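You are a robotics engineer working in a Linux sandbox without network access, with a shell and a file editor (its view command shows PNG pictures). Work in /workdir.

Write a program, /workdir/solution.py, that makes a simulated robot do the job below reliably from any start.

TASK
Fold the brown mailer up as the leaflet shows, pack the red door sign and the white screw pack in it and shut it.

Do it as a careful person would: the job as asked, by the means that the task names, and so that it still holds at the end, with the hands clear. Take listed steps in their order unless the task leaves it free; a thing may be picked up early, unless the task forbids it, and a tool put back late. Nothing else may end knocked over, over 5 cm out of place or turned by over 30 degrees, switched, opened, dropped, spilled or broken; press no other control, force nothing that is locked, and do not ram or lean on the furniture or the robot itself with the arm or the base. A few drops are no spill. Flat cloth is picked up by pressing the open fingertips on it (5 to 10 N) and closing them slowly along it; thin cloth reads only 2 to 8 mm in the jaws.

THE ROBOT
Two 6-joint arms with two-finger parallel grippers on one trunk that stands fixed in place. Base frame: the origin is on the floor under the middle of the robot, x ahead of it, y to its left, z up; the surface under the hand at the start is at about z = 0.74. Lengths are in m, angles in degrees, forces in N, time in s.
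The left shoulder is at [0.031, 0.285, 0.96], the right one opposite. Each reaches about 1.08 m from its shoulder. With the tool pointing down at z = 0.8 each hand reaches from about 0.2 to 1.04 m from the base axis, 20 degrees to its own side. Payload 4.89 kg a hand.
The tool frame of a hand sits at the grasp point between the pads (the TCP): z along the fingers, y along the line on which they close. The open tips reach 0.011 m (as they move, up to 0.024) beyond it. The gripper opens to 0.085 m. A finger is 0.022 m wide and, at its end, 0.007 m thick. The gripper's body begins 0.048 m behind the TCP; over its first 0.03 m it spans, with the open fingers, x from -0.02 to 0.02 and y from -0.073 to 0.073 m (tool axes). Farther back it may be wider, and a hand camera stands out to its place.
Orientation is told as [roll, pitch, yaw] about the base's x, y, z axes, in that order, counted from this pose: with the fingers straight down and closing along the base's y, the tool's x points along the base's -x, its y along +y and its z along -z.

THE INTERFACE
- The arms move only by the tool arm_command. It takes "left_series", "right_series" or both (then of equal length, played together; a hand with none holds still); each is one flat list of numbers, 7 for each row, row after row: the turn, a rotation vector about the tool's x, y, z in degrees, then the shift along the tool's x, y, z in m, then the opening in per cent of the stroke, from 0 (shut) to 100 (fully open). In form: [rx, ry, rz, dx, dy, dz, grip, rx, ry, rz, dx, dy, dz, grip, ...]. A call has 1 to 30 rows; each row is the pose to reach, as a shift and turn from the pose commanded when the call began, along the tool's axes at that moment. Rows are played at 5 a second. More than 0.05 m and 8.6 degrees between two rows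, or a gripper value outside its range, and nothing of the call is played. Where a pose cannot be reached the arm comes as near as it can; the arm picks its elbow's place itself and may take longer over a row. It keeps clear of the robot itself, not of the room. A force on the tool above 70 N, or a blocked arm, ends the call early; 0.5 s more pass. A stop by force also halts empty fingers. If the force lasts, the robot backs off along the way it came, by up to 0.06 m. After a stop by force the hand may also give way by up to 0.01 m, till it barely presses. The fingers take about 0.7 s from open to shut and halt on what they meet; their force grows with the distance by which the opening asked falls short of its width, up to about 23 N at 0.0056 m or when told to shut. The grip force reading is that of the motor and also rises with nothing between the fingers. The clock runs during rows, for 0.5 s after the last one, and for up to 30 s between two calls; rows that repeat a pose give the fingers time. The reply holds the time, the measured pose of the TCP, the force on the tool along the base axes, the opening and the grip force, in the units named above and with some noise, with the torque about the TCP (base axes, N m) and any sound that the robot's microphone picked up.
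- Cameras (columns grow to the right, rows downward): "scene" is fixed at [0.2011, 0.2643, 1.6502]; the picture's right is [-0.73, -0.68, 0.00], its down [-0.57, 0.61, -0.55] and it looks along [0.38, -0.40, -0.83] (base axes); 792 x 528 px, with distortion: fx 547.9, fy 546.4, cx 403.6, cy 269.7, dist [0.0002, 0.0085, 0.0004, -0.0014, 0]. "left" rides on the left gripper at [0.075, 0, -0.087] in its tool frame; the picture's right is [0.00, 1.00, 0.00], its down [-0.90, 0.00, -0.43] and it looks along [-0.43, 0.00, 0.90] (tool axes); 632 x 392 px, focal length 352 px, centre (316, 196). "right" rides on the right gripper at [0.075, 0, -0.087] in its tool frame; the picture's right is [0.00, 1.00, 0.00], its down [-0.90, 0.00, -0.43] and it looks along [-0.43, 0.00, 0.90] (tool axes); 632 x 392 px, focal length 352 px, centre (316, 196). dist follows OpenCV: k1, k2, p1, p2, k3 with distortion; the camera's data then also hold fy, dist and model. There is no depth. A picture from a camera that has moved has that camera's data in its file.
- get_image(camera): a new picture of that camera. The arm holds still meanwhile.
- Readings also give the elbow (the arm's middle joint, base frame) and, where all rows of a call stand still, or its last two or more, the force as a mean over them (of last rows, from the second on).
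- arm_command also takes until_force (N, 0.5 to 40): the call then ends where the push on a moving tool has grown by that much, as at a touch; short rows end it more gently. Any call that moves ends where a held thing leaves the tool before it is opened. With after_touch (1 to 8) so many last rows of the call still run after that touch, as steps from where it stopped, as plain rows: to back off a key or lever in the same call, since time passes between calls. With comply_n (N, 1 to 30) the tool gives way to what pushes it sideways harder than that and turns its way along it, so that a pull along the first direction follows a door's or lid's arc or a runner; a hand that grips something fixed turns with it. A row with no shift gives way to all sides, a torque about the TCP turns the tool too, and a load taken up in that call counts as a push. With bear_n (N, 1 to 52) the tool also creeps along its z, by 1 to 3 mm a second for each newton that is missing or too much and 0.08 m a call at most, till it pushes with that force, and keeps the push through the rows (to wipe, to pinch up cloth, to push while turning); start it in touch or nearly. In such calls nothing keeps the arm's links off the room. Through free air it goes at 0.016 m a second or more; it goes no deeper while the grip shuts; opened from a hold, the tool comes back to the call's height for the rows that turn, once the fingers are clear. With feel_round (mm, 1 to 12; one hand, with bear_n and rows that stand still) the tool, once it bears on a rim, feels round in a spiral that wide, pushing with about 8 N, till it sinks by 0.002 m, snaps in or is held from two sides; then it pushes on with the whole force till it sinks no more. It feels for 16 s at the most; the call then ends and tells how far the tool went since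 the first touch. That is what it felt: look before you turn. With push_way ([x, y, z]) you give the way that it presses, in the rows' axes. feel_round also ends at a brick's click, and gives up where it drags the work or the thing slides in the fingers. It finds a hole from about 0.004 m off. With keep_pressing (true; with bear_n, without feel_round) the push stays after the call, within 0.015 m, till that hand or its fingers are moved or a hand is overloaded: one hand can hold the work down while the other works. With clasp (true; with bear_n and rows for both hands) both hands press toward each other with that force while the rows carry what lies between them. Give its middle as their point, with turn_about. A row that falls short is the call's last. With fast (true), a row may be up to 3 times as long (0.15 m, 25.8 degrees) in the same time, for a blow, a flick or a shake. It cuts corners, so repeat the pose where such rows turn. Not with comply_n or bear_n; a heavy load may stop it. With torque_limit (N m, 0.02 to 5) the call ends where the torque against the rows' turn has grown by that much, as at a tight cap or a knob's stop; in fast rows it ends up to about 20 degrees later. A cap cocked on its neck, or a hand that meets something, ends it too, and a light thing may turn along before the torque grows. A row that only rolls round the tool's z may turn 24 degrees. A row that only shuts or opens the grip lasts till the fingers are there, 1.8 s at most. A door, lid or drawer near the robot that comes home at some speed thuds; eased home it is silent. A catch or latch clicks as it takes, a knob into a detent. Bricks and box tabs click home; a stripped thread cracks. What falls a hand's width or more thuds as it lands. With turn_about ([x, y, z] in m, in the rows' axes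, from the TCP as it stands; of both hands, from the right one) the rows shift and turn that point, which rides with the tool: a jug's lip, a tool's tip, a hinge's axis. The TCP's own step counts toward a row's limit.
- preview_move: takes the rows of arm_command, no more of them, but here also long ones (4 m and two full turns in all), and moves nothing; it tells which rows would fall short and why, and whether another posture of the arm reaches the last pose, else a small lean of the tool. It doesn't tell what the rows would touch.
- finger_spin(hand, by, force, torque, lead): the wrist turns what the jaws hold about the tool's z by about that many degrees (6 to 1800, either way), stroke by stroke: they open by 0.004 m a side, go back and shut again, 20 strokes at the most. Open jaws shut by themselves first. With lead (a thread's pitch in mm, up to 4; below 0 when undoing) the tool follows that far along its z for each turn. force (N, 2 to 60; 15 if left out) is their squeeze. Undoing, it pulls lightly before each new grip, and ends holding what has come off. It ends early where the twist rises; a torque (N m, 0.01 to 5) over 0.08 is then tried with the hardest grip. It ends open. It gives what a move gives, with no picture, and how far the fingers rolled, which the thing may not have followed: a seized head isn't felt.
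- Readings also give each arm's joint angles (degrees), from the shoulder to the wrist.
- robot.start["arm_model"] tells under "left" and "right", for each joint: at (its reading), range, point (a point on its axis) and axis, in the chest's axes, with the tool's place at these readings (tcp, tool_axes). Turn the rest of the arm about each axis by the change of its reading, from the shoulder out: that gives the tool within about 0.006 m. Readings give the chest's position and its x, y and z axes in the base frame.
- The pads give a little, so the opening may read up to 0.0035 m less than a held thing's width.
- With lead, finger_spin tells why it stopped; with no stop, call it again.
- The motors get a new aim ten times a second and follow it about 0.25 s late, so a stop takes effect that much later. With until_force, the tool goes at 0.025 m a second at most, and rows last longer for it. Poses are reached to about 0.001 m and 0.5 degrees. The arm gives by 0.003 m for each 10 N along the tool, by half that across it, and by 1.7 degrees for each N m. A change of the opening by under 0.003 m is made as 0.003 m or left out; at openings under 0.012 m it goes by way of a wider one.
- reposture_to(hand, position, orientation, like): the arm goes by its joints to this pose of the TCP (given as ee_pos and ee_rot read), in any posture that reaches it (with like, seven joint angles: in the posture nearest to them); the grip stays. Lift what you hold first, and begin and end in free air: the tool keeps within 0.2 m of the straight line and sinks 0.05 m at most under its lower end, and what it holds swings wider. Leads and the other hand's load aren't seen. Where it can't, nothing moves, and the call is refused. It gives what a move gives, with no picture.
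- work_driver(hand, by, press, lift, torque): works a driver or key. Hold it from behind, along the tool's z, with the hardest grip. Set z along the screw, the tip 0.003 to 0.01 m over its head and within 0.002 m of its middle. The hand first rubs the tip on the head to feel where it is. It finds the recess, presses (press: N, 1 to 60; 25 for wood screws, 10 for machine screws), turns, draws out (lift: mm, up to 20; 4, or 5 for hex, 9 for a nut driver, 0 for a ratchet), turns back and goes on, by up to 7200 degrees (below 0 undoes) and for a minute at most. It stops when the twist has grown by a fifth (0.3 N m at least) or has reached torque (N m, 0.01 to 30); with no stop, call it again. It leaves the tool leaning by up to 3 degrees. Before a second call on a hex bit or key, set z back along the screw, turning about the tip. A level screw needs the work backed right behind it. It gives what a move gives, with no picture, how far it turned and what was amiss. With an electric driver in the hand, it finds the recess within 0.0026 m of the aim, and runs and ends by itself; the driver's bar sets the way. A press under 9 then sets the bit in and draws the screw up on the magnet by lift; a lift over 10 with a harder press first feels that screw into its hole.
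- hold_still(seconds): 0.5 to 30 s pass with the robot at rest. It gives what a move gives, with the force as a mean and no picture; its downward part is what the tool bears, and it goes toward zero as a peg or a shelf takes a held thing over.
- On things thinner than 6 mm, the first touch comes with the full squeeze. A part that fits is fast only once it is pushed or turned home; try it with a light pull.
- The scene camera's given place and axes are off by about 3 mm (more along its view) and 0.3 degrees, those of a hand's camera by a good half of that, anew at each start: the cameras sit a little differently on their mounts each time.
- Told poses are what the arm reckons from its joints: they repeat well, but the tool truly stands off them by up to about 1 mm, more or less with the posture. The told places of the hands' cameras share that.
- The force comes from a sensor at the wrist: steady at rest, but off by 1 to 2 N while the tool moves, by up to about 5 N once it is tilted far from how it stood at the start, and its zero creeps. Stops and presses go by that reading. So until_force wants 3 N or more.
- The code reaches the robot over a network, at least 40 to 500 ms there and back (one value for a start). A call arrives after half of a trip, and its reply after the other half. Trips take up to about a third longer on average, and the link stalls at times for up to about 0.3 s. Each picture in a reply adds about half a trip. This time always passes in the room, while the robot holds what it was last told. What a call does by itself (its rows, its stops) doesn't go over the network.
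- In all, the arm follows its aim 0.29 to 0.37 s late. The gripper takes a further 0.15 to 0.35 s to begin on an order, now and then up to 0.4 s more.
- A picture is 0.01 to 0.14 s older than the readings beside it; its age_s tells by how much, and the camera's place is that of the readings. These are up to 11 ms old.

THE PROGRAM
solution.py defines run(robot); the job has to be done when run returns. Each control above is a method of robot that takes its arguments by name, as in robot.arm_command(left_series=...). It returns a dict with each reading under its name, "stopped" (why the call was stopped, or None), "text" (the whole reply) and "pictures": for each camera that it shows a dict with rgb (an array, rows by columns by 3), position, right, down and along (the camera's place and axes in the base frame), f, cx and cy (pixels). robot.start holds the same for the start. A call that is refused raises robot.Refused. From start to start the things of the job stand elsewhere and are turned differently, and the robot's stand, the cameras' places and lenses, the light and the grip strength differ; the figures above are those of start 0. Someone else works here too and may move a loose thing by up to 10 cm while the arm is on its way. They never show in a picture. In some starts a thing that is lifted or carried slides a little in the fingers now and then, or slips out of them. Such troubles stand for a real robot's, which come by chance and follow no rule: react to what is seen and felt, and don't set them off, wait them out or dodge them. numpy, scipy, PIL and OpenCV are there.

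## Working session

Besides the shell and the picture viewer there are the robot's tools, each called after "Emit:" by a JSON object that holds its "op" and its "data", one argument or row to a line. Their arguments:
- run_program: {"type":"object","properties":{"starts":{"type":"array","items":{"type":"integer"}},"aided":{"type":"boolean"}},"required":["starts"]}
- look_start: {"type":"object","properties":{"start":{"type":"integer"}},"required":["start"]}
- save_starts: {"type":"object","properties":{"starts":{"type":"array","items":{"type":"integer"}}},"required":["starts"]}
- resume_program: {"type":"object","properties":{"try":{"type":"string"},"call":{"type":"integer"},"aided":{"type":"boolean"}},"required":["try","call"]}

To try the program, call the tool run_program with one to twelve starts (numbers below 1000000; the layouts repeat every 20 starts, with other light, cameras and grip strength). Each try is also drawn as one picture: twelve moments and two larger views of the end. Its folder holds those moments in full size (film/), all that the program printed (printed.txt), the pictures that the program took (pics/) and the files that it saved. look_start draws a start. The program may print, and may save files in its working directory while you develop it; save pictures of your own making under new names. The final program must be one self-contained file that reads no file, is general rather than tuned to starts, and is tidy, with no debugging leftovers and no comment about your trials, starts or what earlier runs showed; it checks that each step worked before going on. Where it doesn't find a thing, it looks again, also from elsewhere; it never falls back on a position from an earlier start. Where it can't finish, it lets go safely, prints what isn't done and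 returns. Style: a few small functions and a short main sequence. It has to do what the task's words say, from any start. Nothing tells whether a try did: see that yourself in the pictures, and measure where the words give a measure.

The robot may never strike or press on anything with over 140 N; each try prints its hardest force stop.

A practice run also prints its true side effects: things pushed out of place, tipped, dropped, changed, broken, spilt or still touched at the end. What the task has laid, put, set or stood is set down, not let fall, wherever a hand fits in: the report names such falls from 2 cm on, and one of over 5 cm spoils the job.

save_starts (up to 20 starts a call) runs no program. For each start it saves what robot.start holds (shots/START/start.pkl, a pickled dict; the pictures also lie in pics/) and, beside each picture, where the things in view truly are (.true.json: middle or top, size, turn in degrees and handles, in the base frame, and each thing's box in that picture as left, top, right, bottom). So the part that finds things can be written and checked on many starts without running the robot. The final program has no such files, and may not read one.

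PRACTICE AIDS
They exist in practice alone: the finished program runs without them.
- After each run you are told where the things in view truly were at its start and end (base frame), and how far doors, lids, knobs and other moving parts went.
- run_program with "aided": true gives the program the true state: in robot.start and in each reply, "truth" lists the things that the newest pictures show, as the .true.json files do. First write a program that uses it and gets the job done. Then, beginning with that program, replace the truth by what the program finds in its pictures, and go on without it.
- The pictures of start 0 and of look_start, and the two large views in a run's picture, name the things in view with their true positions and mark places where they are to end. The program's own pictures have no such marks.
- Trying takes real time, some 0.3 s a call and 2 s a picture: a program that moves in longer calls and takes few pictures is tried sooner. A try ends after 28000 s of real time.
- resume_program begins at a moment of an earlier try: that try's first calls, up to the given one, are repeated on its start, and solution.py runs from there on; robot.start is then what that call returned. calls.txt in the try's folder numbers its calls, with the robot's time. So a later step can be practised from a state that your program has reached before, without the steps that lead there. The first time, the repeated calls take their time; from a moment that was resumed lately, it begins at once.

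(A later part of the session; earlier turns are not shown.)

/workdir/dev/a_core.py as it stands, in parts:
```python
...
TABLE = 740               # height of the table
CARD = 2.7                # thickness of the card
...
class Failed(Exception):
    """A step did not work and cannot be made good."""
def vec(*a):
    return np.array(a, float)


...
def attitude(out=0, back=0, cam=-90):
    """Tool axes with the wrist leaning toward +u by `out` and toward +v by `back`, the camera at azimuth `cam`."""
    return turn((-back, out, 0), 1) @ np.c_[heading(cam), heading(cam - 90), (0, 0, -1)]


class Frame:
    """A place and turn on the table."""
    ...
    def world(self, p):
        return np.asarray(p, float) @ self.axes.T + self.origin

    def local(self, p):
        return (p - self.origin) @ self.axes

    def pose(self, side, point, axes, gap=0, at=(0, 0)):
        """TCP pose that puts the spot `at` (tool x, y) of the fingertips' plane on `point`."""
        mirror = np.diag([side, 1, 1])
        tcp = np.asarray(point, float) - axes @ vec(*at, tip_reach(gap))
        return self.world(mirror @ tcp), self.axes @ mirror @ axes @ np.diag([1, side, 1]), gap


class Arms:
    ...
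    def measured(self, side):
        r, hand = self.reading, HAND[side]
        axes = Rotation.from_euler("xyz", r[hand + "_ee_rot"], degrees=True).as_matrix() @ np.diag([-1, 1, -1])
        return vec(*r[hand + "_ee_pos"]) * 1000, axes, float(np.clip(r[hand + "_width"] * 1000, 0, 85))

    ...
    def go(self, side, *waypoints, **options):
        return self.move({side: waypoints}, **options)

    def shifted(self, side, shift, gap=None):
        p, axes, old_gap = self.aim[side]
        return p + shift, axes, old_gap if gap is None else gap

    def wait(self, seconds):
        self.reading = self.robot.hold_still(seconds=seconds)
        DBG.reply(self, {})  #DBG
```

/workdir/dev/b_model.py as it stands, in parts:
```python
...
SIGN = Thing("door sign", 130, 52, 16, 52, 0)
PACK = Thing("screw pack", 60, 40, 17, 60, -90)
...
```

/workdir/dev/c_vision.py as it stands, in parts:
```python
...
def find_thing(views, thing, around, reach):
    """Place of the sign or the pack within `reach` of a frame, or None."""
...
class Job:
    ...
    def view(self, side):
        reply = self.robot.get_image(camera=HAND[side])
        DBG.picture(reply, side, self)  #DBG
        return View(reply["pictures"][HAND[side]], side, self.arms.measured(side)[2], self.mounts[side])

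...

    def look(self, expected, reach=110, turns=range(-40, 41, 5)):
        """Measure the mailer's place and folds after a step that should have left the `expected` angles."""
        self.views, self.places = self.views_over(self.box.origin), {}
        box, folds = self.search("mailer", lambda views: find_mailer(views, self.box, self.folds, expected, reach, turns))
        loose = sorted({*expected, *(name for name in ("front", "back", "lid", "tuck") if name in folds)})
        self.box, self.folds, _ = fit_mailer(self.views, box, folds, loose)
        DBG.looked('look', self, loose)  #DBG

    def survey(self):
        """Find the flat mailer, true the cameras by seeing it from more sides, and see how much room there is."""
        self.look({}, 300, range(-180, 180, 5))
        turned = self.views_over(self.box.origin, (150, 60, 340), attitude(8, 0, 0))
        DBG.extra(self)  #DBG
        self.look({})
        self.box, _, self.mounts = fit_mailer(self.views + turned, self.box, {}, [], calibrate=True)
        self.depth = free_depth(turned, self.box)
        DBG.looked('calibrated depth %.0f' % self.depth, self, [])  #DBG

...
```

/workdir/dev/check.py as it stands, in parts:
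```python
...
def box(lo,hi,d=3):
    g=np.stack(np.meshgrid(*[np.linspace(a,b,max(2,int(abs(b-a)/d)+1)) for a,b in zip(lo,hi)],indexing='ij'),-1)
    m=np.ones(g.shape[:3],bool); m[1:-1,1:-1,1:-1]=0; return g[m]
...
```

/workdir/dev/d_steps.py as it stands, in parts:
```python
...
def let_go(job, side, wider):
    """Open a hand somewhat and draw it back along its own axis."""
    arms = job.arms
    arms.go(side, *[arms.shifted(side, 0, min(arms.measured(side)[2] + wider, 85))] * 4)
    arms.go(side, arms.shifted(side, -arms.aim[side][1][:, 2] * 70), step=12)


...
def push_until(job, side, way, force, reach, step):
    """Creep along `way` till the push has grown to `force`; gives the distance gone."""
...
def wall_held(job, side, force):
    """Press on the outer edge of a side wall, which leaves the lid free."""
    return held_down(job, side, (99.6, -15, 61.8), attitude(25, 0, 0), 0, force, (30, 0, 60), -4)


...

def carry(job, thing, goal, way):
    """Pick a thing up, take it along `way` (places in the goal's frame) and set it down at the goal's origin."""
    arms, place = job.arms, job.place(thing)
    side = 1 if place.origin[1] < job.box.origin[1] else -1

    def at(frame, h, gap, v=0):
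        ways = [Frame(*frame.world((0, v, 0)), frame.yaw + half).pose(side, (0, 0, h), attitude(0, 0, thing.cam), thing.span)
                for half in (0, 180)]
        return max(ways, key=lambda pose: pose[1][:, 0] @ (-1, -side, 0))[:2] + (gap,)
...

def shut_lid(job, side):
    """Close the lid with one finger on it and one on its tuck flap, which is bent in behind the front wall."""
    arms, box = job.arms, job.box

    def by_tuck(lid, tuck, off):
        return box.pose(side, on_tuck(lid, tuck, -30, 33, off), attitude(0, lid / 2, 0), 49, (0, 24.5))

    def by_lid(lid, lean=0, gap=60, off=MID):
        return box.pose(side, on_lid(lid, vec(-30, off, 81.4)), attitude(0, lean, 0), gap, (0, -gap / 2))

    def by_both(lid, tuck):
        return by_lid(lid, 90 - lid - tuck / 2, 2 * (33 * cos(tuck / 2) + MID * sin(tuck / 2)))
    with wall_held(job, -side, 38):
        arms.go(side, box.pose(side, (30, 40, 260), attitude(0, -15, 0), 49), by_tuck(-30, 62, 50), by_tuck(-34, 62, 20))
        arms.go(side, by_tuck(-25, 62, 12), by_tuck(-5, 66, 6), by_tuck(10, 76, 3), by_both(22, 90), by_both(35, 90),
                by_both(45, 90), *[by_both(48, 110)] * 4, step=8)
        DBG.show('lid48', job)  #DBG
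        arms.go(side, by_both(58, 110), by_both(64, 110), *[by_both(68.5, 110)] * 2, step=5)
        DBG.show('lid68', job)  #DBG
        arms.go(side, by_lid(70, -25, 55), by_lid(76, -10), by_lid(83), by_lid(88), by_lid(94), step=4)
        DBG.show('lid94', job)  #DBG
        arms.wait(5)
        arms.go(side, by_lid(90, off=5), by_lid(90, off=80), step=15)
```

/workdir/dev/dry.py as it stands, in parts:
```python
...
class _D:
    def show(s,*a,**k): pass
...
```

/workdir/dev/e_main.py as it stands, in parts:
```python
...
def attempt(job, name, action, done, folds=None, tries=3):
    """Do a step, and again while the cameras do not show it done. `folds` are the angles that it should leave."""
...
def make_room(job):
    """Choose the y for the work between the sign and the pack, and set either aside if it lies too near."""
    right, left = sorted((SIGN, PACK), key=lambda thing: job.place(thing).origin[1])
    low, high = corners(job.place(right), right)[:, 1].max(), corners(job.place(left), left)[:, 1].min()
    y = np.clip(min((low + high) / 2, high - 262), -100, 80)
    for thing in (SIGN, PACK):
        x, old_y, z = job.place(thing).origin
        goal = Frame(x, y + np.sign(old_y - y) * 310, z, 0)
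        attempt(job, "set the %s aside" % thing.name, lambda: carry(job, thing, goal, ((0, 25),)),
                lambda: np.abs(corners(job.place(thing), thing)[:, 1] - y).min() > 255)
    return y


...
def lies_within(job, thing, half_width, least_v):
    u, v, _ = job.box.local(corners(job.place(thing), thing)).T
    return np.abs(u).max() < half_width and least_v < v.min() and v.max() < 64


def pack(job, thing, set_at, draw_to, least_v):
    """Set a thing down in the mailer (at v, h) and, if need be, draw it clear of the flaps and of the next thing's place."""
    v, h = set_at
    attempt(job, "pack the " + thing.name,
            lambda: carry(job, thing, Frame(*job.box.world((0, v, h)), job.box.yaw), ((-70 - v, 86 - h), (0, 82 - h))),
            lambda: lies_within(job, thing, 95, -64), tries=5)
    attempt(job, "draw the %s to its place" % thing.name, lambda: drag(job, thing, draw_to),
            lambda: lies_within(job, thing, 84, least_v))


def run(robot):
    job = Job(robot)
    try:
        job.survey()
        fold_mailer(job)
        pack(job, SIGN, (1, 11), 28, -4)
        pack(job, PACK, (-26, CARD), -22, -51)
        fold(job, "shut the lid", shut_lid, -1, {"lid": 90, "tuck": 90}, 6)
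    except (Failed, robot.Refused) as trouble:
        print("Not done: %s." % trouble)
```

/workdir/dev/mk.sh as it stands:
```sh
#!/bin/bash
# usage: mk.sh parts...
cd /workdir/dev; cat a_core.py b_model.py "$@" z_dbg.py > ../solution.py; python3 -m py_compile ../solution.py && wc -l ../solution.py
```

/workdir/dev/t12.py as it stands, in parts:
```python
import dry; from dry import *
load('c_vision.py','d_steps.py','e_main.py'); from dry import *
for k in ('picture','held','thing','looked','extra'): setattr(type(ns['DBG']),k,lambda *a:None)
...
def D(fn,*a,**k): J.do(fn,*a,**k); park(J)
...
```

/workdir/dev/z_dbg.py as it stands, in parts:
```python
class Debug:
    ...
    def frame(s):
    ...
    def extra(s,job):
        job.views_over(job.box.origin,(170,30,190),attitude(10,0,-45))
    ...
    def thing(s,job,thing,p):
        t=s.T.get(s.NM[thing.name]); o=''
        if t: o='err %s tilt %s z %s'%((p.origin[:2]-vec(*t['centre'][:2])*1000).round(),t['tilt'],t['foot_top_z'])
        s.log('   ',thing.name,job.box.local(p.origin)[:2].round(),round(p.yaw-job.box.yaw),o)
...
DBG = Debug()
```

View /workdir/runs/045_start13/film.png

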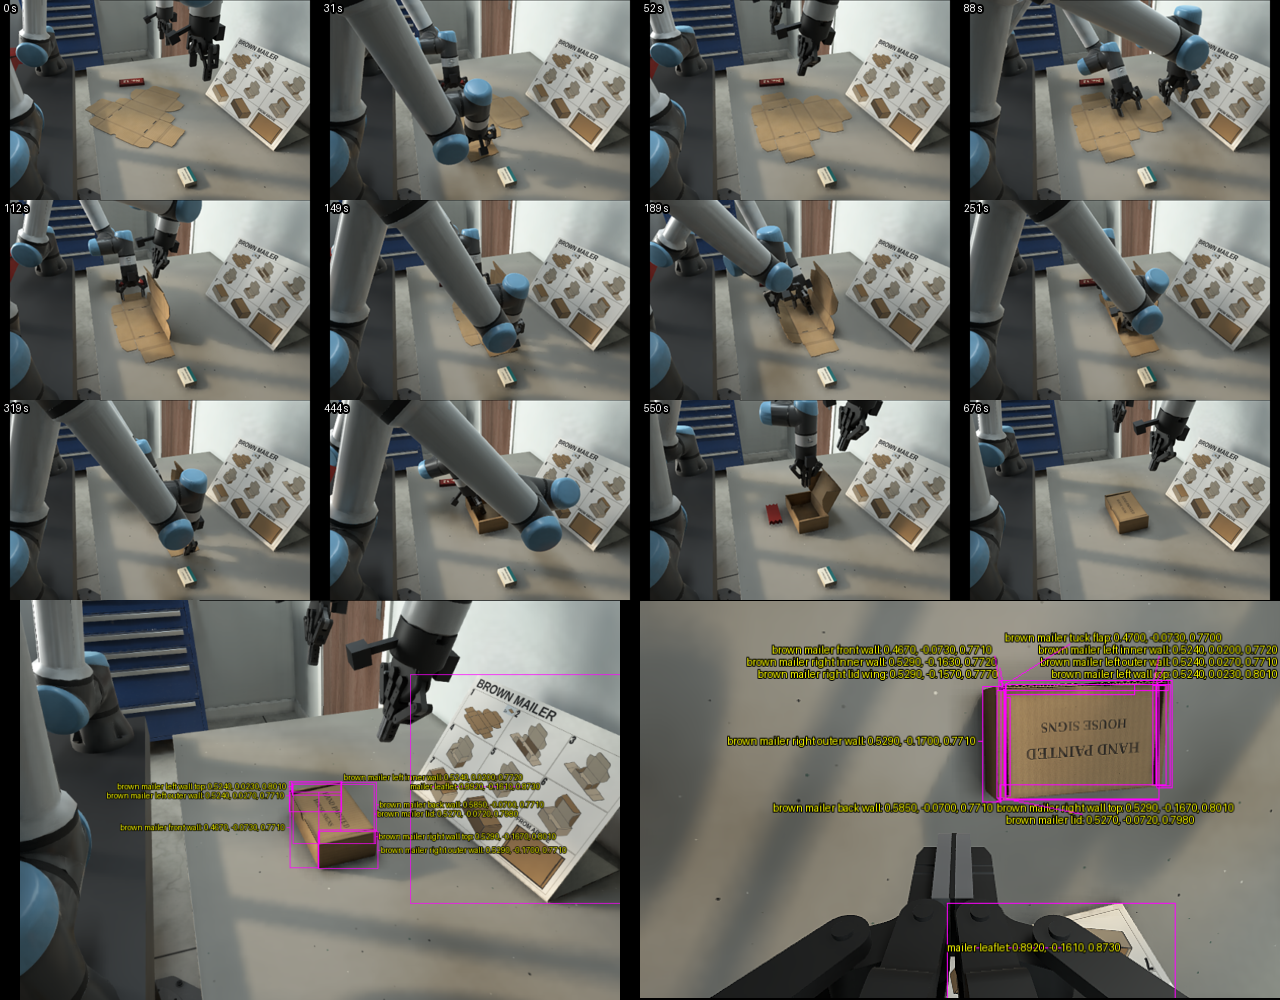

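```bash
cd /workdir/dev; cp d_steps.py d_steps_045.py; cp e_main.py e_main_045.py; cp c_vision.py c_vision_045.py; cp a_core.py a_core_045.py
python3 - <<'E'
import re
def sub(f,a,b):
    s=open(f).read(); assert s.count(a)==1,(f,a,s.count(a)); open(f,'w').write(s.replace(a,b))
s=open('d_steps.py').read()
i=s.index('def carry('); j=s.index('def shut_lid(')
new='''def carry(job, thing, frame, way, rest=0):
    """Pick a thing up, take it along `way` and set it down under the last point, square to `frame`, at height `rest`."""
    arms, place = job.arms, job.place(thing)
    side = 1 if place.origin[1] < job.box.origin[1] else -1

    def at(frame, point, gap):
        ways = [Frame(*frame.world(point), frame.yaw + half).pose(side, (0, 0, 0), attitude(0, 0, thing.cam), thing.span)
                for half in (0, 180)]
        return max(ways, key=lambda pose: pose[1][:, 0] @ (-1, -side, 0))[:2] + (gap,)

    def check_grip():
        DBG.show('grip', job)  #DBG
        if abs(arms.measured(side)[2] - thing.span) > 5:
            raise Failed("the %s is not in the fingers" % thing.name)
    arms.go(side, at(place, (0, 0, 110), 85), at(place, (0, 0, 75), 85))
    if arms.go(side, at(place, (0, 0, 6), 85), step=5, until_force=8):
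        raise Failed("the fingers came down on something")
    arms.go(side, *[at(place, (0, 0, 6), 0)] * 5)
    check_grip()
    arms.go(side, at(place, (0, 0, 22), 0), *[at(frame, point, 0) for point in way], step=25)
    check_grip()
    meant, along = Frame(*frame.world(vec(*way[-1]) - (0, 0, 6)), frame.yaw), arms.aim[side][1][:, 0]
    held = find_thing([job.view(side)], thing, meant, 40) or meant
    DBG.held(job, thing, meant, held, along)  #DBG
    u, v, h = way[-1] - along @ frame.axes * (along @ (held.origin - meant.origin))
    arms.go(side, at(frame, (u, v, h), 0), at(frame, (u, v, rest + 20), 0), step=25)
    arms.go(side, at(frame, (u, v, rest + 4.5), 0), step=3, until_force=4)
    DBG.show('down', job)  #DBG
    arms.go(side, *[arms.shifted(side, 0, thing.span + 6)] * 4)
    arms.go(side, *[at(frame, point, thing.span + 6) for point in ((u, v, rest + 30), (u, v, 82), (u, v - 60, 86))], step=15)


def drag(job, thing, u, v):
    """Press a fingertip on a thing that lies in or near the mailer and draw it to (u, v)."""
    arms, start = job.arms, job.box.local(job.place(thing).origin)
    side = 1 if start[0] > 10 else -1

    def at(u, v, h):
        return job.box.pose(side, (side * u, v, h), attitude(0, -12), 0, (11, 0))
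    with wall_held(job, -side, 20):
        arms.go(side, at(*start[:2], 100), at(*start[:2], 75))
        if arms.go(side, at(*start[:2], 30), step=5, until_force=6):
            arms.go(side, arms.shifted(side, vec(0, 0, 5)))
        arms.wait(0.5)
        push_until(job, side, vec(0, 0, -1), 8, 24, 3)
        DBG.show('on it', job)  #DBG
        arms.go(side, arms.shifted(side, job.box.axes @ (vec(u, v, 0) - start)), step=4)
        DBG.show('drawn', job)  #DBG
        arms.go(side, arms.shifted(side, job.box.axes @ (0, -4, 12)), at(u, min(v, -10), 100), step=15)


'''
open('d_steps.py','w').write(s[:i]+new+s[j:])
sub('d_steps.py','''    """Open a hand somewhat and draw it back along its own axis."""
    arms = job.arms
''','''    """Set down what a hand carries, open it somewhat and draw it back along its own axis."""
    arms = job.arms
    if arms.measured(side)[2] > arms.aim[side][2] + 35:
        arms.go(side, arms.shifted(side, vec(0, 0, TABLE + 20 - arms.aim[side][0][2])), step=5, until_force=4)
''')
sub('e_main.py','''        goal = Frame(x, y + np.sign(old_y - y) * 310, z, 0)
        attempt(job, "set the %s aside" % thing.name, lambda: carry(job, thing, goal, ((0, 25),)),''','''        goal = Frame(x, y + np.sign(old_y - y) * 310, z, 0)
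        attempt(job, "set the %s aside" % thing.name, lambda: carry(job, thing, goal, [(0, 0, 25)]),''')
s=open('e_main.py').read()
i=s.index('def pack('); j=s.index('def run(')
new='''def fetch(job, thing, v, rest):
    """Carry a thing low round the mailer and in over the front wall. One that lies against a wall is drawn clear first."""
    u, old_v, _ = job.box.local(job.place(thing).origin)
    if abs(u) > 185 or old_v < -140:
        carry(job, thing, job.box, [(u, -155, 22), (0, -155, 22), (0, -155, 86), (0, -70, 86), (0, v, 82)], rest)
    elif abs(u) > 105:
        drag(job, thing, np.sign(u) * 215, old_v)
    else:
        drag(job, thing, *((u, -165) if old_v < -60 else (0, v)))


def pack(job, thing, set_at, draw_to, least_v):
    """Set a thing down in the mailer (at v, h) and, if need be, draw it clear of the flaps and of the next thing's place."""
    attempt(job, "pack the " + thing.name, lambda: fetch(job, thing, *set_at), lambda: lies_within(job, thing, 95, -64), tries=7)
    attempt(job, "draw the %s to its place" % thing.name, lambda: drag(job, thing, 0, draw_to),
            lambda: lies_within(job, thing, 84, least_v))


'''
open('e_main.py','w').write(s[:i]+new+s[j:])
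sub('e_main.py','pack(job, SIGN, (1, 11), 28, -4)','pack(job, SIGN, (1, 11), 30, -7)')
sub('c_vision.py','        DBG.extra(self)  #DBG\n','')
sub('c_vision.py','def look(self, expected, reach=110, turns','def look(self, expected, reach=180, turns')
E
cat dry.py t12.py
```

```text
"""dry run: plays step functions against a mock, reports clearances per move"""
from check import *
import check,inspect
class _D:
    def show(s,*a,**k): pass
    def reply(s,*a): pass
    def upd(s,*a): pass
    def log(s,*a): pass
ns['DBG']=_D()
def load(*files):
    for f in files: exec(compile(open('/workdir/dev/'+f).read(),f,'exec'),ns)
    globals().update(ns)
_cache={}
def pts(g):
    g=int(round(g/4)*4)
    if g not in _cache: _cache[g]=hand_parts(g)
    return _cache[g]
check.cloud=lambda pose:{k:v@pose[1].T+pose[0] for k,v in pts(pose[2]).items()}
class MockArms(Arms):
    def __init__(s,job):
        s.job=job; s.q={sd:home(sd) for sd in HAND}; s.aim={sd:(*fk(sd,s.q[sd])[:2],85.) for sd in HAND}; s.t=0; s.n=0; s.reading={'text':'','stopped':None}; s.quiet=False; s.heard="click click"
    def measured(s,side): return (*s.aim[side][:2],56)
    def force(s,side): return vec(*[np.nan]*3)
    def wait(s,t): s.t+=t
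    def move(s,paths,step=40,**o):
        rows=s.rows(paths,step); n=len(rows[next(iter(rows))]); s.t+=n*.2+.8*(1+(n-1)//30); J=s.job; f=J.box
        best={}; 
        def upd(k,v,i):
            if k not in best or v<best[k][0]: best[k]=(v,i)
        for i in range(n):
            for sd in rows: s.aim[sd]=rows[sd][i]; s.q[sd]=ik(sd,s.aim[sd],s.q[sd])
            if s.quiet: continue
            loc={sd:(f.local(s.aim[sd][0]),f.axes.T@s.aim[sd][1],s.aim[sd][2]) for sd in HAND}
            for sd in loc:
                low=min(v[:,2].min() for v in check.cloud(loc[sd]).values())
                if low<0: loc[sd]=(loc[sd][0]-vec(0,0,low),*loc[sd][1:])
            if np.linalg.norm(loc[1][0]-loc[-1][0])<330: upd('HANDS',hands(loc[1],loc[-1])-8,i)
            upd('ARMS',arms_clear(s.q[-1],s.q[1])-15,i)
            for sd in rows:
                L=links(sd,s.q[sd]); upd('LOW'+HAND[sd][0],(L[:,2]-L[:,3]).min()-740-25,i)
                e=np.linalg.norm(fk(sd,s.q[sd])[0]-s.aim[sd][0]); upd('REACH',8-e*4,i)
                upd('ROLL'+HAND[sd][0],158-abs(s.q[sd][5]),i); upd('ELBOW'+HAND[sd][0],163-s.q[sd][2],i); C=np.concatenate(list(check.cloud(s.aim[sd]).values())); upd('BODY',(C[:,0]-np.where(C[:,2]<870,165,105)).min(),i); upd('W2',abs(sin(s.q[sd][4]))*60-8,i)
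                for k,d in clear(loc[sd],J.folds,6).items():
                    if k[0]=='table' and k[1] in('pad','holder') or k[0] in J.moving: continue
                    upd(HAND[sd][0]+':%s/%s'%k,d,i)
        bad=['%s %.0f@%d/%d'%(k,*v,n) for k,v in best.items() if v[0]<6]
        if bad:
            st=[x for x in inspect.stack()[1:5] if x.filename.endswith('.py') and x.function not in('go','<module>')]
            print('  ','<'.join('%s:%d'%(x.function,x.lineno) for x in st[:2]),'; '.join(bad))
class MockJob:
    def __init__(s,x=470,y=0,yaw=-90):
        s.box=Frame(x,y,740,yaw); s.folds={}; s.moving=(); s.arms=MockArms(s)
    def look(s,*a,**k): pass
    def do(s,fn,*a,moving=(),then={}):
        t=s.arms.t; s.moving=moving; print(fn.__name__,*[x for x in a if isinstance(x,(int,str))]); fn(s,*a); s.folds.update(then); s.moving=()
        print('      [%.0f s]'%(s.arms.t-t))
def fake_push(job,side,way,force,reach,step):
    d=2 if way[2]<-.5 else 4
    job.arms.go(side,job.arms.shifted(side,way*d)); job.arms.t+=4; return d
import dry; from dry import *
load('c_vision.py','d_steps.py','e_main.py'); from dry import *
for k in ('picture','held','thing','looked','extra'): setattr(type(ns['DBG']),k,lambda *a:None)
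ns['push_until']=lambda job,side,way,force,reach,step:(job.arms.go(side,job.arms.shifted(side,way*(d:=(21 if reach>20 else 2) if way[2]<-.5 else 4))),d)[1]
ns['find_thing']=lambda *a:None
MockArms.force=lambda s,side:vec(0,0,0); src=open('d_steps.py').read().replace('felt = (free','felt = push + 2 + 0 * (free').replace('< force / 2','< -1'); keep=ns['push_until']; exec(compile(src,'d_steps.py','exec'),ns); ns['push_until']=keep; globals().update(ns)
MockJob.view=lambda s,side:None; MockJob.views_over=Job.views_over; MockJob.place=lambda s,t:s.places[t]
def park(J): J.views_over(J.box.origin)
def D(fn,*a,**k): J.do(fn,*a,**k); park(J)
what=sys.argv[1]; x,y=map(float,sys.argv[2:4]); J=MockJob(x,y); sd=1 if y<0 else -1
J.arms.quiet=True; park(J); J.arms.quiet=False
if what=='back':
    J.views_over(J.box.origin,(150, 60, 340), attitude(8, 0, 0)); J.views_over(J.box.origin,(170,30,190),attitude(10,0,-45)); park(J)
    for X in (520,420,620):
        for u in (380,185): J.views_over((X,0,740),(u,20,305))
    park(J)
    D(lift_tuck,sd,moving=('tuck',),then={'tuck':30})
    D(raise_back,sd,moving=('tuck','lid','back','left wing','right wing'),then={'back':81,'lid':10})
else:
    J.folds={'back':78,'lid':10,'tuck':27}; J.arms.quiet=what=='pack'
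    D(raise_front,sd,moving=('front',),then={'front':85})
    for s in (1,-1): D(fold_ears,s,moving=(HAND[s]+' front ear',HAND[s]+' back ear'),then={HAND[s]+' front ear':87,HAND[s]+' back ear':87})
    for s in (1,-1): D(roll_side,s,moving=[HAND[s]+n for n in(' outer',' top',' inner',' front ear',' back ear')],then={HAND[s]+n:90 for n in(' outer',' top',' inner')})
    J.folds.update(back=89,front=89,lid=7)
    for s in (1,-1): D(fold_wing,s,moving=(HAND[s]+' wing',),then={HAND[s]+' wing':95})
    D(fold_tuck,-1,moving=('tuck','lid'),then={'tuck':58,'lid':-24}); J.arms.quiet=False
    J.places={SIGN:Frame(502,y+350,740,66),PACK:Frame(503,y-300,740,-127)}
    for t,(v,h) in ((SIGN,(1,11)),(PACK,(-26,CARD))): D(carry,t,Frame(*J.box.world((0,v,h)),J.box.yaw),((-70-v,86-h),(0,82-h)))
    for t,p,v in ((SIGN,(0,1,0),28),(SIGN,(20,-28,0),28),(PACK,(-50,-37,0),-22),(PACK,(50,-37,0),-22)):
        J.places[t]=Frame(*J.box.world(p),-90); D(drag,t,v)
    D(shut_lid,-1,moving=('tuck','lid','left wing','right wing'),then={'lid':90,'tuck':90})
```

```bash
cd /workdir; ls *.png dev/*.png 2>/dev/null | head -60; cat runs/045_start13/calls.txt | sed -n '/get_image/p' | tail -22 | cut -c1-100
```

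```text
163 373.5 s get_image
164 373.8 s get_image
194 434.0 s get_image
195 434.3 s get_image
205 464.6 s get_image
206 464.9 s get_image
216 494.6 s get_image
217 495.0 s get_image
227 527.3 s get_image
228 527.7 s get_image
239 554.3 s get_image
240 554.6 s get_image
245 567.5 s get_image
251 580.3 s get_image
252 580.6 s get_image
268 608.6 s get_image
269 609.0 s get_image
274 623.8 s get_image
280 635.4 s get_image
281 635.8 s get_image
293 675.3 s get_image
294 675.7 s get_image
```

```bash
cd /workdir/dev; python3 - <<'E'
s=open('t12.py').read()
i=s.index("    for t,(v,h) in"); j=s.index("    D(shut_lid")
s=s[:i]+'''    for t,(v,h) in ((SIGN,(1,11)),(PACK,(-26,CARD))): D(fetch,t,v,h)
    for p,yaw in (((-50,-127,0),-90),((-50,-90,0),-90),((30,-145,0),-90),((135,0,0),0),((-135,-20,0),0),((-190,-20,0),-90),((190,30,0),0)):
        print(p); J.places[SIGN]=Frame(*J.box.world(p),yaw); D(fetch,SIGN,1,11)
    for t,p,v in ((SIGN,(0,1,0),30),(SIGN,(20,-28,0),30),(PACK,(-50,-37,0),-22),(PACK,(50,-37,0),-22)):
        J.places[t]=Frame(*J.box.world(p),-90); D(drag,t,0,v)
'''+s[j:]
s=s.replace("(21 if reach>20","(12 if reach>20")
open('t12.py','w').write(s)
E
(python3 t12.py pack 505 -100 > o1.txt 2>&1 &  python3 t12.py pack 505 80 > o2.txt 2>&1; wait); sed -n '/^fetch/,$p' o1.txt | grep -v '^      \[' | cut -c1-200; echo; sed -n '/^fetch/,$p' o2.txt | grep -E "ARMS|REACH|ROLL|ELBOW|BODY|W2|LOW|HANDS|Error" | cut -c1-200
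```

```text
fetch 1 11
   carry:260<fetch:76 l:front/link 3@0/4; l:back/link 3@0/4; l:lid/link 1@0/4
   carry:261<fetch:76 l:lid/link 6@0/10
fetch -26
(-50, -127, 0)
fetch 1 11
   held_down:29<__enter__:141 r:right outer/pad 0@2/4; r:right top/pad 0@2/4; r:right inner/pad 0@3/4; r:right outer/holder 1@3/4; r:right top/holder 1@3/4; r:right front ear/pad 5@3/4
   held_down:39<__exit__:148 r:right outer/pad 0@0/5; r:right outer/holder 3@0/5; r:right top/pad 0@0/5; r:right top/holder 2@0/5; r:right inner/pad 0@0/5
(-50, -90, 0)
fetch 1 11
   held_down:29<__enter__:141 r:right outer/pad 0@2/4; r:right top/pad 0@2/4; r:right inner/pad 0@3/4; r:right outer/holder 1@3/4; r:right top/holder 1@3/4; r:right front ear/pad 5@3/4
   held_down:39<__exit__:148 r:right outer/pad 0@0/5; r:right outer/holder 3@0/5; r:right top/pad 0@0/5; r:right top/holder 2@0/5; r:right inner/pad 0@0/5
(30, -145, 0)
fetch 1 11
   carry:260<fetch:76 r:front/link 3@0/4; r:back/link 3@0/4; r:lid/link 1@0/4
   carry:261<fetch:76 r:lid/link 6@0/10
(135, 0, 0)
fetch 1 11
   held_down:29<__enter__:141 l:left outer/pad 0@2/4; l:left top/pad 0@2/4; l:left inner/pad 0@3/4; l:left outer/holder 1@3/4; l:left top/holder 1@3/4; l:left front ear/pad 5@3/4
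   <lambda>:4<drag:276 r:right outer/link 6@0/1; r:right top/link 6@0/1
   held_down:39<__exit__:148 l:left outer/pad 0@0/5; l:left outer/holder 3@0/5; l:left top/pad 0@0/5; l:left top/holder 2@0/5; l:left inner/pad 0@0/5
(-135, -20, 0)
fetch 1 11
   held_down:29<__enter__:141 r:right outer/pad 0@2/4; r:right top/pad 0@2/4; r:right inner/pad 0@3/4; r:right outer/holder 1@3/4; r:right top/holder 1@3/4; r:right front ear/pad 5@3/4
   <lambda>:4<drag:276 l:left outer/link 6@0/1; l:left top/link 6@0/1
   held_down:39<__exit__:148 r:right outer/pad 0@0/5; r:right outer/holder 3@0/5; r:right top/pad 0@0/5; r:right top/holder 2@0/5; r:right inner/pad 0@0/5
(-190, -20, 0)
fetch 1 11
   carry:260<fetch:76 l:front/link 3@0/4; l:back/link 3@0/4; l:lid/link 1@0/4
   carry:261<fetch:76 l:lid/link 6@0/10
(190, 30, 0)
fetch 1 11
   carry:260<fetch:76 r:front/link 3@0/4; r:back/link 3@0/4; r:lid/link 1@0/4
   carry:261<fetch:76 r:lid/link 6@0/10
drag 0 30
   held_down:29<__enter__:141 r:right outer/pad 0@2/4; r:right top/pad 0@2/4; r:right inner/pad 0@3/4; r:right outer/holder 1@3/4; r:right top/holder 1@3/4; r:right front ear/pad 5@3/4
   held_down:39<__exit__:148 r:right outer/pad 0@0/5; r:right outer/holder 3@0/5; r:right top/pad 0@0/5; r:right top/holder 2@0/5; r:right inner/pad 0@0/5
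drag 0 30
   held_down:29<__enter__:141 l:left outer/pad 0@2/4; l:left top/pad 0@2/4; l:left inner/pad 0@3/4; l:left outer/holder 1@3/4; l:left top/holder 1@3/4; l:left front ear/pad 5@3/4
   held_down:39<__exit__:148 l:left outer/pad 0@0/5; l:left outer/holder 3@0/5; l:left top/pad 0@0/5; l:left top/holder 2@0/5; l:left inner/pad 0@0/5
drag 0 -22
   held_down:29<__enter__:141 r:right outer/pad 0@2/4; r:right top/pad 0@2/4; r:right inner/pad 0@3/4; r:right outer/holder 1@3/4; r:right top/holder 1@3/4; r:right front ear/pad 5@3/4
   <lambda>:4<drag:276 l:front/link 4@0/1
   drag:278<do:55 l:front/link 5@0/14
   held_down:39<__exit__:148 r:right outer/pad 0@0/5; r:right outer/holder 3@0/5; r:right top/pad 0@0/5; r:right top/holder 2@0/5; r:right inner/pad 0@0/5
drag 0 -22
   held_down:29<__enter__:141 l:left outer/pad 0@2/4; l:left top/pad 0@2/4; l:left inner/pad 0@3/4; l:left outer/holder 1@3/4; l:left top/holder 1@3/4; l:left front ear/pad 5@3/4
   <lambda>:4<drag:276 r:front/link 4@0/1
   drag:278<do:55 r:front/link 5@0/14
   held_down:39<__exit__:148 l:left outer/pad 0@0/5; l:left outer/holder 3@0/5; l:left top/pad 0@0/5; l:left top/holder 2@0/5; l:left inner/pad 0@0/5
shut_lid -1
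   held_down:29<__enter__:141 r:right outer/pad 0@2/6; r:right top/pad 0@2/6; r:right inner/pad 0@3/6; r:right outer/holder 0@4/6; r:right top/holder 1@3/6; r:right front ear/pad 0@5/6; r:right front 
   shut_lid:302<do:55 l:front/pad 6@0/11
   held_down:39<__exit__:148 r:right outer/pad 0@0/5; r:right outer/holder 3@0/5; r:right top/pad 0@0/5; r:right top/holder 2@0/5; r:right inner/pad 0@0/5
```

```bash
cd /workdir/dev; ./mk.sh c_vision.py d_steps.py e_main.py
```

```text
924 ../solution.py
```

Emit:
{"op": "run_program", "data": {
  "starts": [20,21,22,23,26,27,29,30,32,36],
  "aided": true
}}

```text
start 20: the program ran to its end; ended at 682 s after 294 calls; force stops 0; side effects: none; picture: runs/046_start20/film.png
truly, at the start (base frame, m): brown mailer middle [0.547, -0.054, 0.741], turned -127.0 degrees; red door sign middle [0.582, 0.224, 0.748], turned 154.0 degrees; brown mailer inside top [0.551, -0.056, 0.743], turned -127.0 degrees; white screw pack middle [0.614, -0.355, 0.748], turned -103.0 degrees; brown mailer left inner wall middle [0.662, 0.102, 0.741], turned to 0.0 degrees (shut 90.0, open 0.0); brown mailer left wall top middle [0.643, 0.076, 0.741], turned to 0.0 degrees (shut 90.0, open 0.0); brown mailer left front ear middle [0.549, 0.096, 0.741], turned to -0.0 degrees (shut 90.0, open 0.0); brown mailer right lid wing middle [0.624, -0.246, 0.741], turned to 0.0 degrees (shut 90.0, open 0.0); brown mailer right back ear middle [0.545, -0.203, 0.741], turned to 0.0 degrees (shut 90.0, open 0.0); brown mailer left outer wall middle [0.624, 0.049, 0.741], turned to -0.0 degrees (shut 90.0, open 0.0); brown mailer right inner wall middle [0.432, -0.209, 0.741], turned to 0.0 degrees (shut 90.0, open 0.0); brown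 mailer right wall top middle [0.451, -0.183, 0.741], turned to 0.0 degrees (shut 90.0, open 0.0); brown mailer right outer wall middle [0.471, -0.156, 0.741], turned to -0.0 degrees (shut 90.0, open 0.0); brown mailer left back ear middle [0.689, -0.008, 0.741], turned to 0.0 degrees (shut 90.0, open 0.0); brown mailer lid middle [0.688, -0.158, 0.741], turned to -0.0 degrees (shut 90.0, open 0.0); brown mailer back wall middle [0.618, -0.106, 0.741], turned to -0.0 degrees (shut 90.0, open 0.0)
truly, at the end (base frame, m): brown mailer left wall top middle [0.535, 0.007, 0.801], turned to 81.4 degrees (shut 90.0, open 0.0); brown mailer right wall top middle [0.532, -0.183, 0.801], turned to 83.5 degrees (shut 90.0, open 0.0); brown mailer left lid wing middle [0.535, -0.003, 0.777], turned to 95.6 degrees (shut 90.0, open 0.0); brown mailer right lid wing middle [0.533, -0.173, 0.777], turned to 95.4 degrees (shut 90.0, open 0.0); brown mailer left outer wall middle [0.535, 0.01, 0.771], turned to 89.6 degrees (shut 90.0, open 0.0); brown mailer right outer wall middle [0.532, -0.187, 0.771], turned to 89.6 degrees (shut 90.0, open 0.0); brown mailer left inner wall middle [0.535, 0.003, 0.773], turned to 97.8 degrees (shut 90.0, open 0.0); brown mailer right inner wall middle [0.532, -0.18, 0.772], turned to 95.8 degrees (shut 90.0, open 0.0); brown mailer lid middle [0.534, -0.088, 0.798], turned to 91.2 degrees (shut 90.0, open 0.0); brown mailer back wall middle [0.592, -0.089, 0.771], turned to 91.1 degrees (shut 90.0, open 0.0); brown mailer front wall middle [0.474, -0.087, 0.771], turned to 89.3 degrees (shut 90.0, open 0.0); brown mailer tuck flap middle [0.477, -0.087, 0.77], turned to 88.3 degrees (shut 90.0, open 0.0)
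truly, parts that move: brown mailer left inner wall turns from 90 (shut) to 0 (open) degrees: 0 at the start, 0 to 134.8 on the way, 97.8 at the end; brown mailer left wall top turns from 90 (shut) to 0 (open) degrees: 0 at the start, -1.2 to 82.7 on the way, 81.4 at the end; brown mailer left front ear turns from 90 (shut) to 0 (open) degrees: -0 at the start, -25.9 to 149.6 on the way, 89.5 at the end; brown mailer right lid wing turns from 90 (shut) to 0 (open) degrees: 0 at the start, 0 to 161.9 on the way, 95.4 at the end; brown mailer right back ear turns from 90 (shut) to 0 (open) degrees: 0 at the start, -12.6 to 146.4 on the way, 89.5 at the end; brown mailer left outer wall turns from 90 (shut) to 0 (open) degrees: -0 at the start, -0.1 to 90.5 on the way, 89.6 at the end; brown mailer right inner wall turns from 90 (shut) to 0 (open) degrees: 0 at the start, 0 to 125.6 on the way, 95.8 at the end; brown mailer right wall top turns from 90 (shut) to 0 (open) degrees: 0 at the start, -1.1 to 84.2 on the way, 83.5 at the end

start 21: the program ran to its end; ended at 689 s after 281 calls; force stops 0; side effects: none; picture: runs/046_start21/film.png
truly, at the start (base frame, m): brown mailer middle [0.466, -0.037, 0.741], turned -136.0 degrees; red door sign middle [0.542, 0.272, 0.748], turned -4.0 degrees; brown mailer inside top [0.469, -0.04, 0.743], turned -136.0 degrees; white screw pack middle [0.502, -0.352, 0.748], turned -97.0 degrees; brown mailer tuck flap middle [0.645, -0.224, 0.741], turned to -0.0 degrees (shut 90.0, open 0.0); brown mailer left inner wall middle [0.606, 0.096, 0.741], turned to 0.0 degrees (shut 90.0, open 0.0); brown mailer right lid wing middle [0.51, -0.24, 0.741], turned to 0.0 degrees (shut 90.0, open 0.0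); brown mailer left wall top middle [0.583, 0.074, 0.741], turned to 0.0 degrees (shut 90.0, open 0.0); brown mailer lid middle [0.588, -0.164, 0.741], turned to -0.0 degrees (shut 90.0, open 0.0); brown mailer left front ear middle [0.493, 0.11, 0.741], turned to -0.0 degrees (shut 90.0, open 0.0); brown mailer left outer wall middle [0.559, 0.051, 0.741], turned to -0.0 degrees (shut 90.0, open 0.0); mailer leaflet middle [0.879, -0.185, 0.873], turned -72.0 degrees; brown mailer right back ear middle [0.439, -0.184, 0.741], turned to 0.0 degrees (shut 90.0, open 0.0); brown mailer left lid wing middle [0.667, -0.09, 0.741], turned to 0.0 degrees (shut 90.0, open 0.0); brown mailer back wall middle [0.528, -0.101, 0.741], turned to -0.0 degrees (shut 90.0, open 0.0); brown mailer left back ear middle [0.614, -0.016, 0.741], turned to 0.0 degrees (shut 90.0, open 0.0)
truly, at the end (base frame, m): brown mailer right wall top middle [0.536, -0.132, 0.801], turned to 82.6 degrees (shut 90.0, open 0.0); brown mailer left wall top middle [0.534, 0.058, 0.801], turned to 83.3 degrees (shut 90.0, open 0.0); brown mailer right lid wing middle [0.536, -0.123, 0.776], turned to 94.0 degrees (shut 90.0, open 0.0); brown mailer left lid wing middle [0.534, 0.048, 0.776], turned to 94.1 degrees (shut 90.0, open 0.0); brown mailer right outer wall middle [0.536, -0.136, 0.771], turned to 89.6 degrees (shut 90.0, open 0.0); brown mailer left outer wall middle [0.534, 0.061, 0.771], turned to 89.6 degrees (shut 90.0, open 0.0); brown mailer right inner wall middle [0.536, -0.128, 0.772], turned to 96.7 degrees (shut 90.0, open 0.0); brown mailer left inner wall middle [0.534, 0.054, 0.772], turned to 95.9 degrees (shut 90.0, open 0.0); brown mailer lid middle [0.536, -0.037, 0.798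], turned to 91.3 degrees (shut 90.0, open 0.0); brown mailer back wall middle [0.593, -0.036, 0.771], turned to 91.0 degrees (shut 90.0, open 0.0); brown mailer front wall middle [0.476, -0.038, 0.771], turned to 89.4 degrees (shut 90.0, open 0.0); brown mailer tuck flap middle [0.479, -0.038, 0.77], turned to 88.2 degrees (shut 90.0, open 0.0); mailer leaflet middle [0.885, -0.183, 0.873], turned -73.0 degrees
truly, parts that move: brown mailer tuck flap turns from 90 (shut) to 0 (open) degrees: -0 at the start, -0 to 108.3 on the way, 88.2 at the end; brown mailer left inner wall turns from 90 (shut) to 0 (open) degrees: 0 at the start, 0 to 134.4 on the way, 95.9 at the end; brown mailer right lid wing turns from 90 (shut) to 0 (open) degrees: 0 at the start, 0 to 159.4 on the way, 94 at the end; brown mailer left wall top turns from 90 (shut) to 0 (open) degrees: 0 at the start, -1.2 to 84.8 on the way, 83.3 at the end; brown mailer lid turns from 90 (shut) to 0 (open) degrees: -0 at the start, -48.1 to 91.3 on the way, 91.3 at the end; brown mailer left front ear turns from 90 (shut) to 0 (open) degrees: -0 at the start, -24.2 to 150.1 on the way, 89.5 at the end; brown mailer left outer wall turns from 90 (shut) to 0 (open) degrees: -0 at the start, -0.1 to 90.5 on the way, 89.6 at the end; brown mailer right back ear turns from 90 (shut) to 0 (open) degrees: 0 at the start, -12.2 to 144.9 on the way, 89.5 at the end

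start 22: the program ran to its end; ended at 627 s after 268 calls; force stops 0; side effects: none; picture: runs/046_start22/film.png
truly, at the start (base frame, m): brown mailer middle [0.431, 0.129, 0.741], turned -91.0 degrees; red door sign middle [0.552, 0.435, 0.748], turned 73.0 degrees; brown mailer inside top [0.435, 0.129, 0.743], turned -91.0 degrees; white screw pack middle [0.508, -0.239, 0.748], turned -94.0 degrees; brown mailer left lid wing middle [0.608, 0.236, 0.741], turned to 0.0 degrees (shut 90.0, open 0.0); brown mailer left back ear middle [0.519, 0.25, 0.741], turned to 0.0 degrees (shut 90.0, open 0.0); brown mailer left inner wall middle [0.433, 0.323, 0.741], turned to 0.0 degrees (shut 90.0, open 0.0); brown mailer right back ear middle [0.517, 0.007, 0.741], turned to 0.0 degrees (shut 90.0, open 0.0); brown mailer right lid wing middle [0.606, 0.019, 0.741], turned to 0.0 degrees (shut 90.0, open 0.0); brown mailer left wall top middle [0.432, 0.29, 0.741], turned to 0.0 degrees (shut 90.0, open 0.0); brown mailer right inner wall middle [0.429, -0.064, 0.741], turned to 0.0 degrees (shut 90.0, open 0.0); brown mailer right wall top middle [0.429, -0.031, 0.741], turned to 0.0 degrees (shut 90.0, open 0.0); brown mailer left outer wall middle [0.432, 0.257, 0.741], turned to -0.0 degrees (shut 90.0, open 0.0); brown mailer right outer wall middle [0.43, 0.001, 0.741], turned to -0.0 degrees (shut 90.0, open 0.0); brown mailer back wall middle [0.519, 0.129, 0.741], turned to -0.0 degrees (shut 90.0, open 0.0); brown mailer lid middle [0.606, 0.128, 0.741], turned to -0.0 degrees (shut 90.0, open 0.0)
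truly, at the end (base frame, m): brown mailer left wall top middle [0.532, 0.179, 0.801], turned to 83.4 degrees (shut 90.0, open 0.0); brown mailer right wall top middle [0.528, -0.011, 0.801], turned to 83.2 degrees (shut 90.0, open 0.0); brown mailer left lid wing middle [0.532, 0.169, 0.776], turned to 94.2 degrees (shut 90.0, open 0.0); brown mailer right lid wing middle [0.529, -0.001, 0.777], turned to 95.3 degrees (shut 90.0, open 0.0); brown mailer left outer wall middle [0.532, 0.183, 0.771], turned to 89.6 degrees (shut 90.0, open 0.0); brown mailer right outer wall middle [0.528, -0.014, 0.771], turned to 89.6 degrees (shut 90.0, open 0.0); brown mailer left inner wall middle [0.532, 0.175, 0.772], turned to 95.8 degrees (shut 90.0, open 0.0); brown mailer right inner wall middle [0.528, -0.007, 0.772], turned to 96.0 degrees (shut 90.0, open 0.0); brown mailer lid middle [0.53, 0.084, 0.798], turned to 91.3 degrees (shut 90.0, open 0.0); brown mailer back wall middle [0.588, 0.083, 0.771], turned to 91.0 degrees (shut 90.0, open 0.0); brown mailer front wall middle [0.471, 0.085, 0.771], turned to 89.4 degrees (shut 90.0, open 0.0); brown mailer tuck flap middle [0.474, 0.085, 0.77], turned to 88.3 degrees (shut 90.0, open 0.0)
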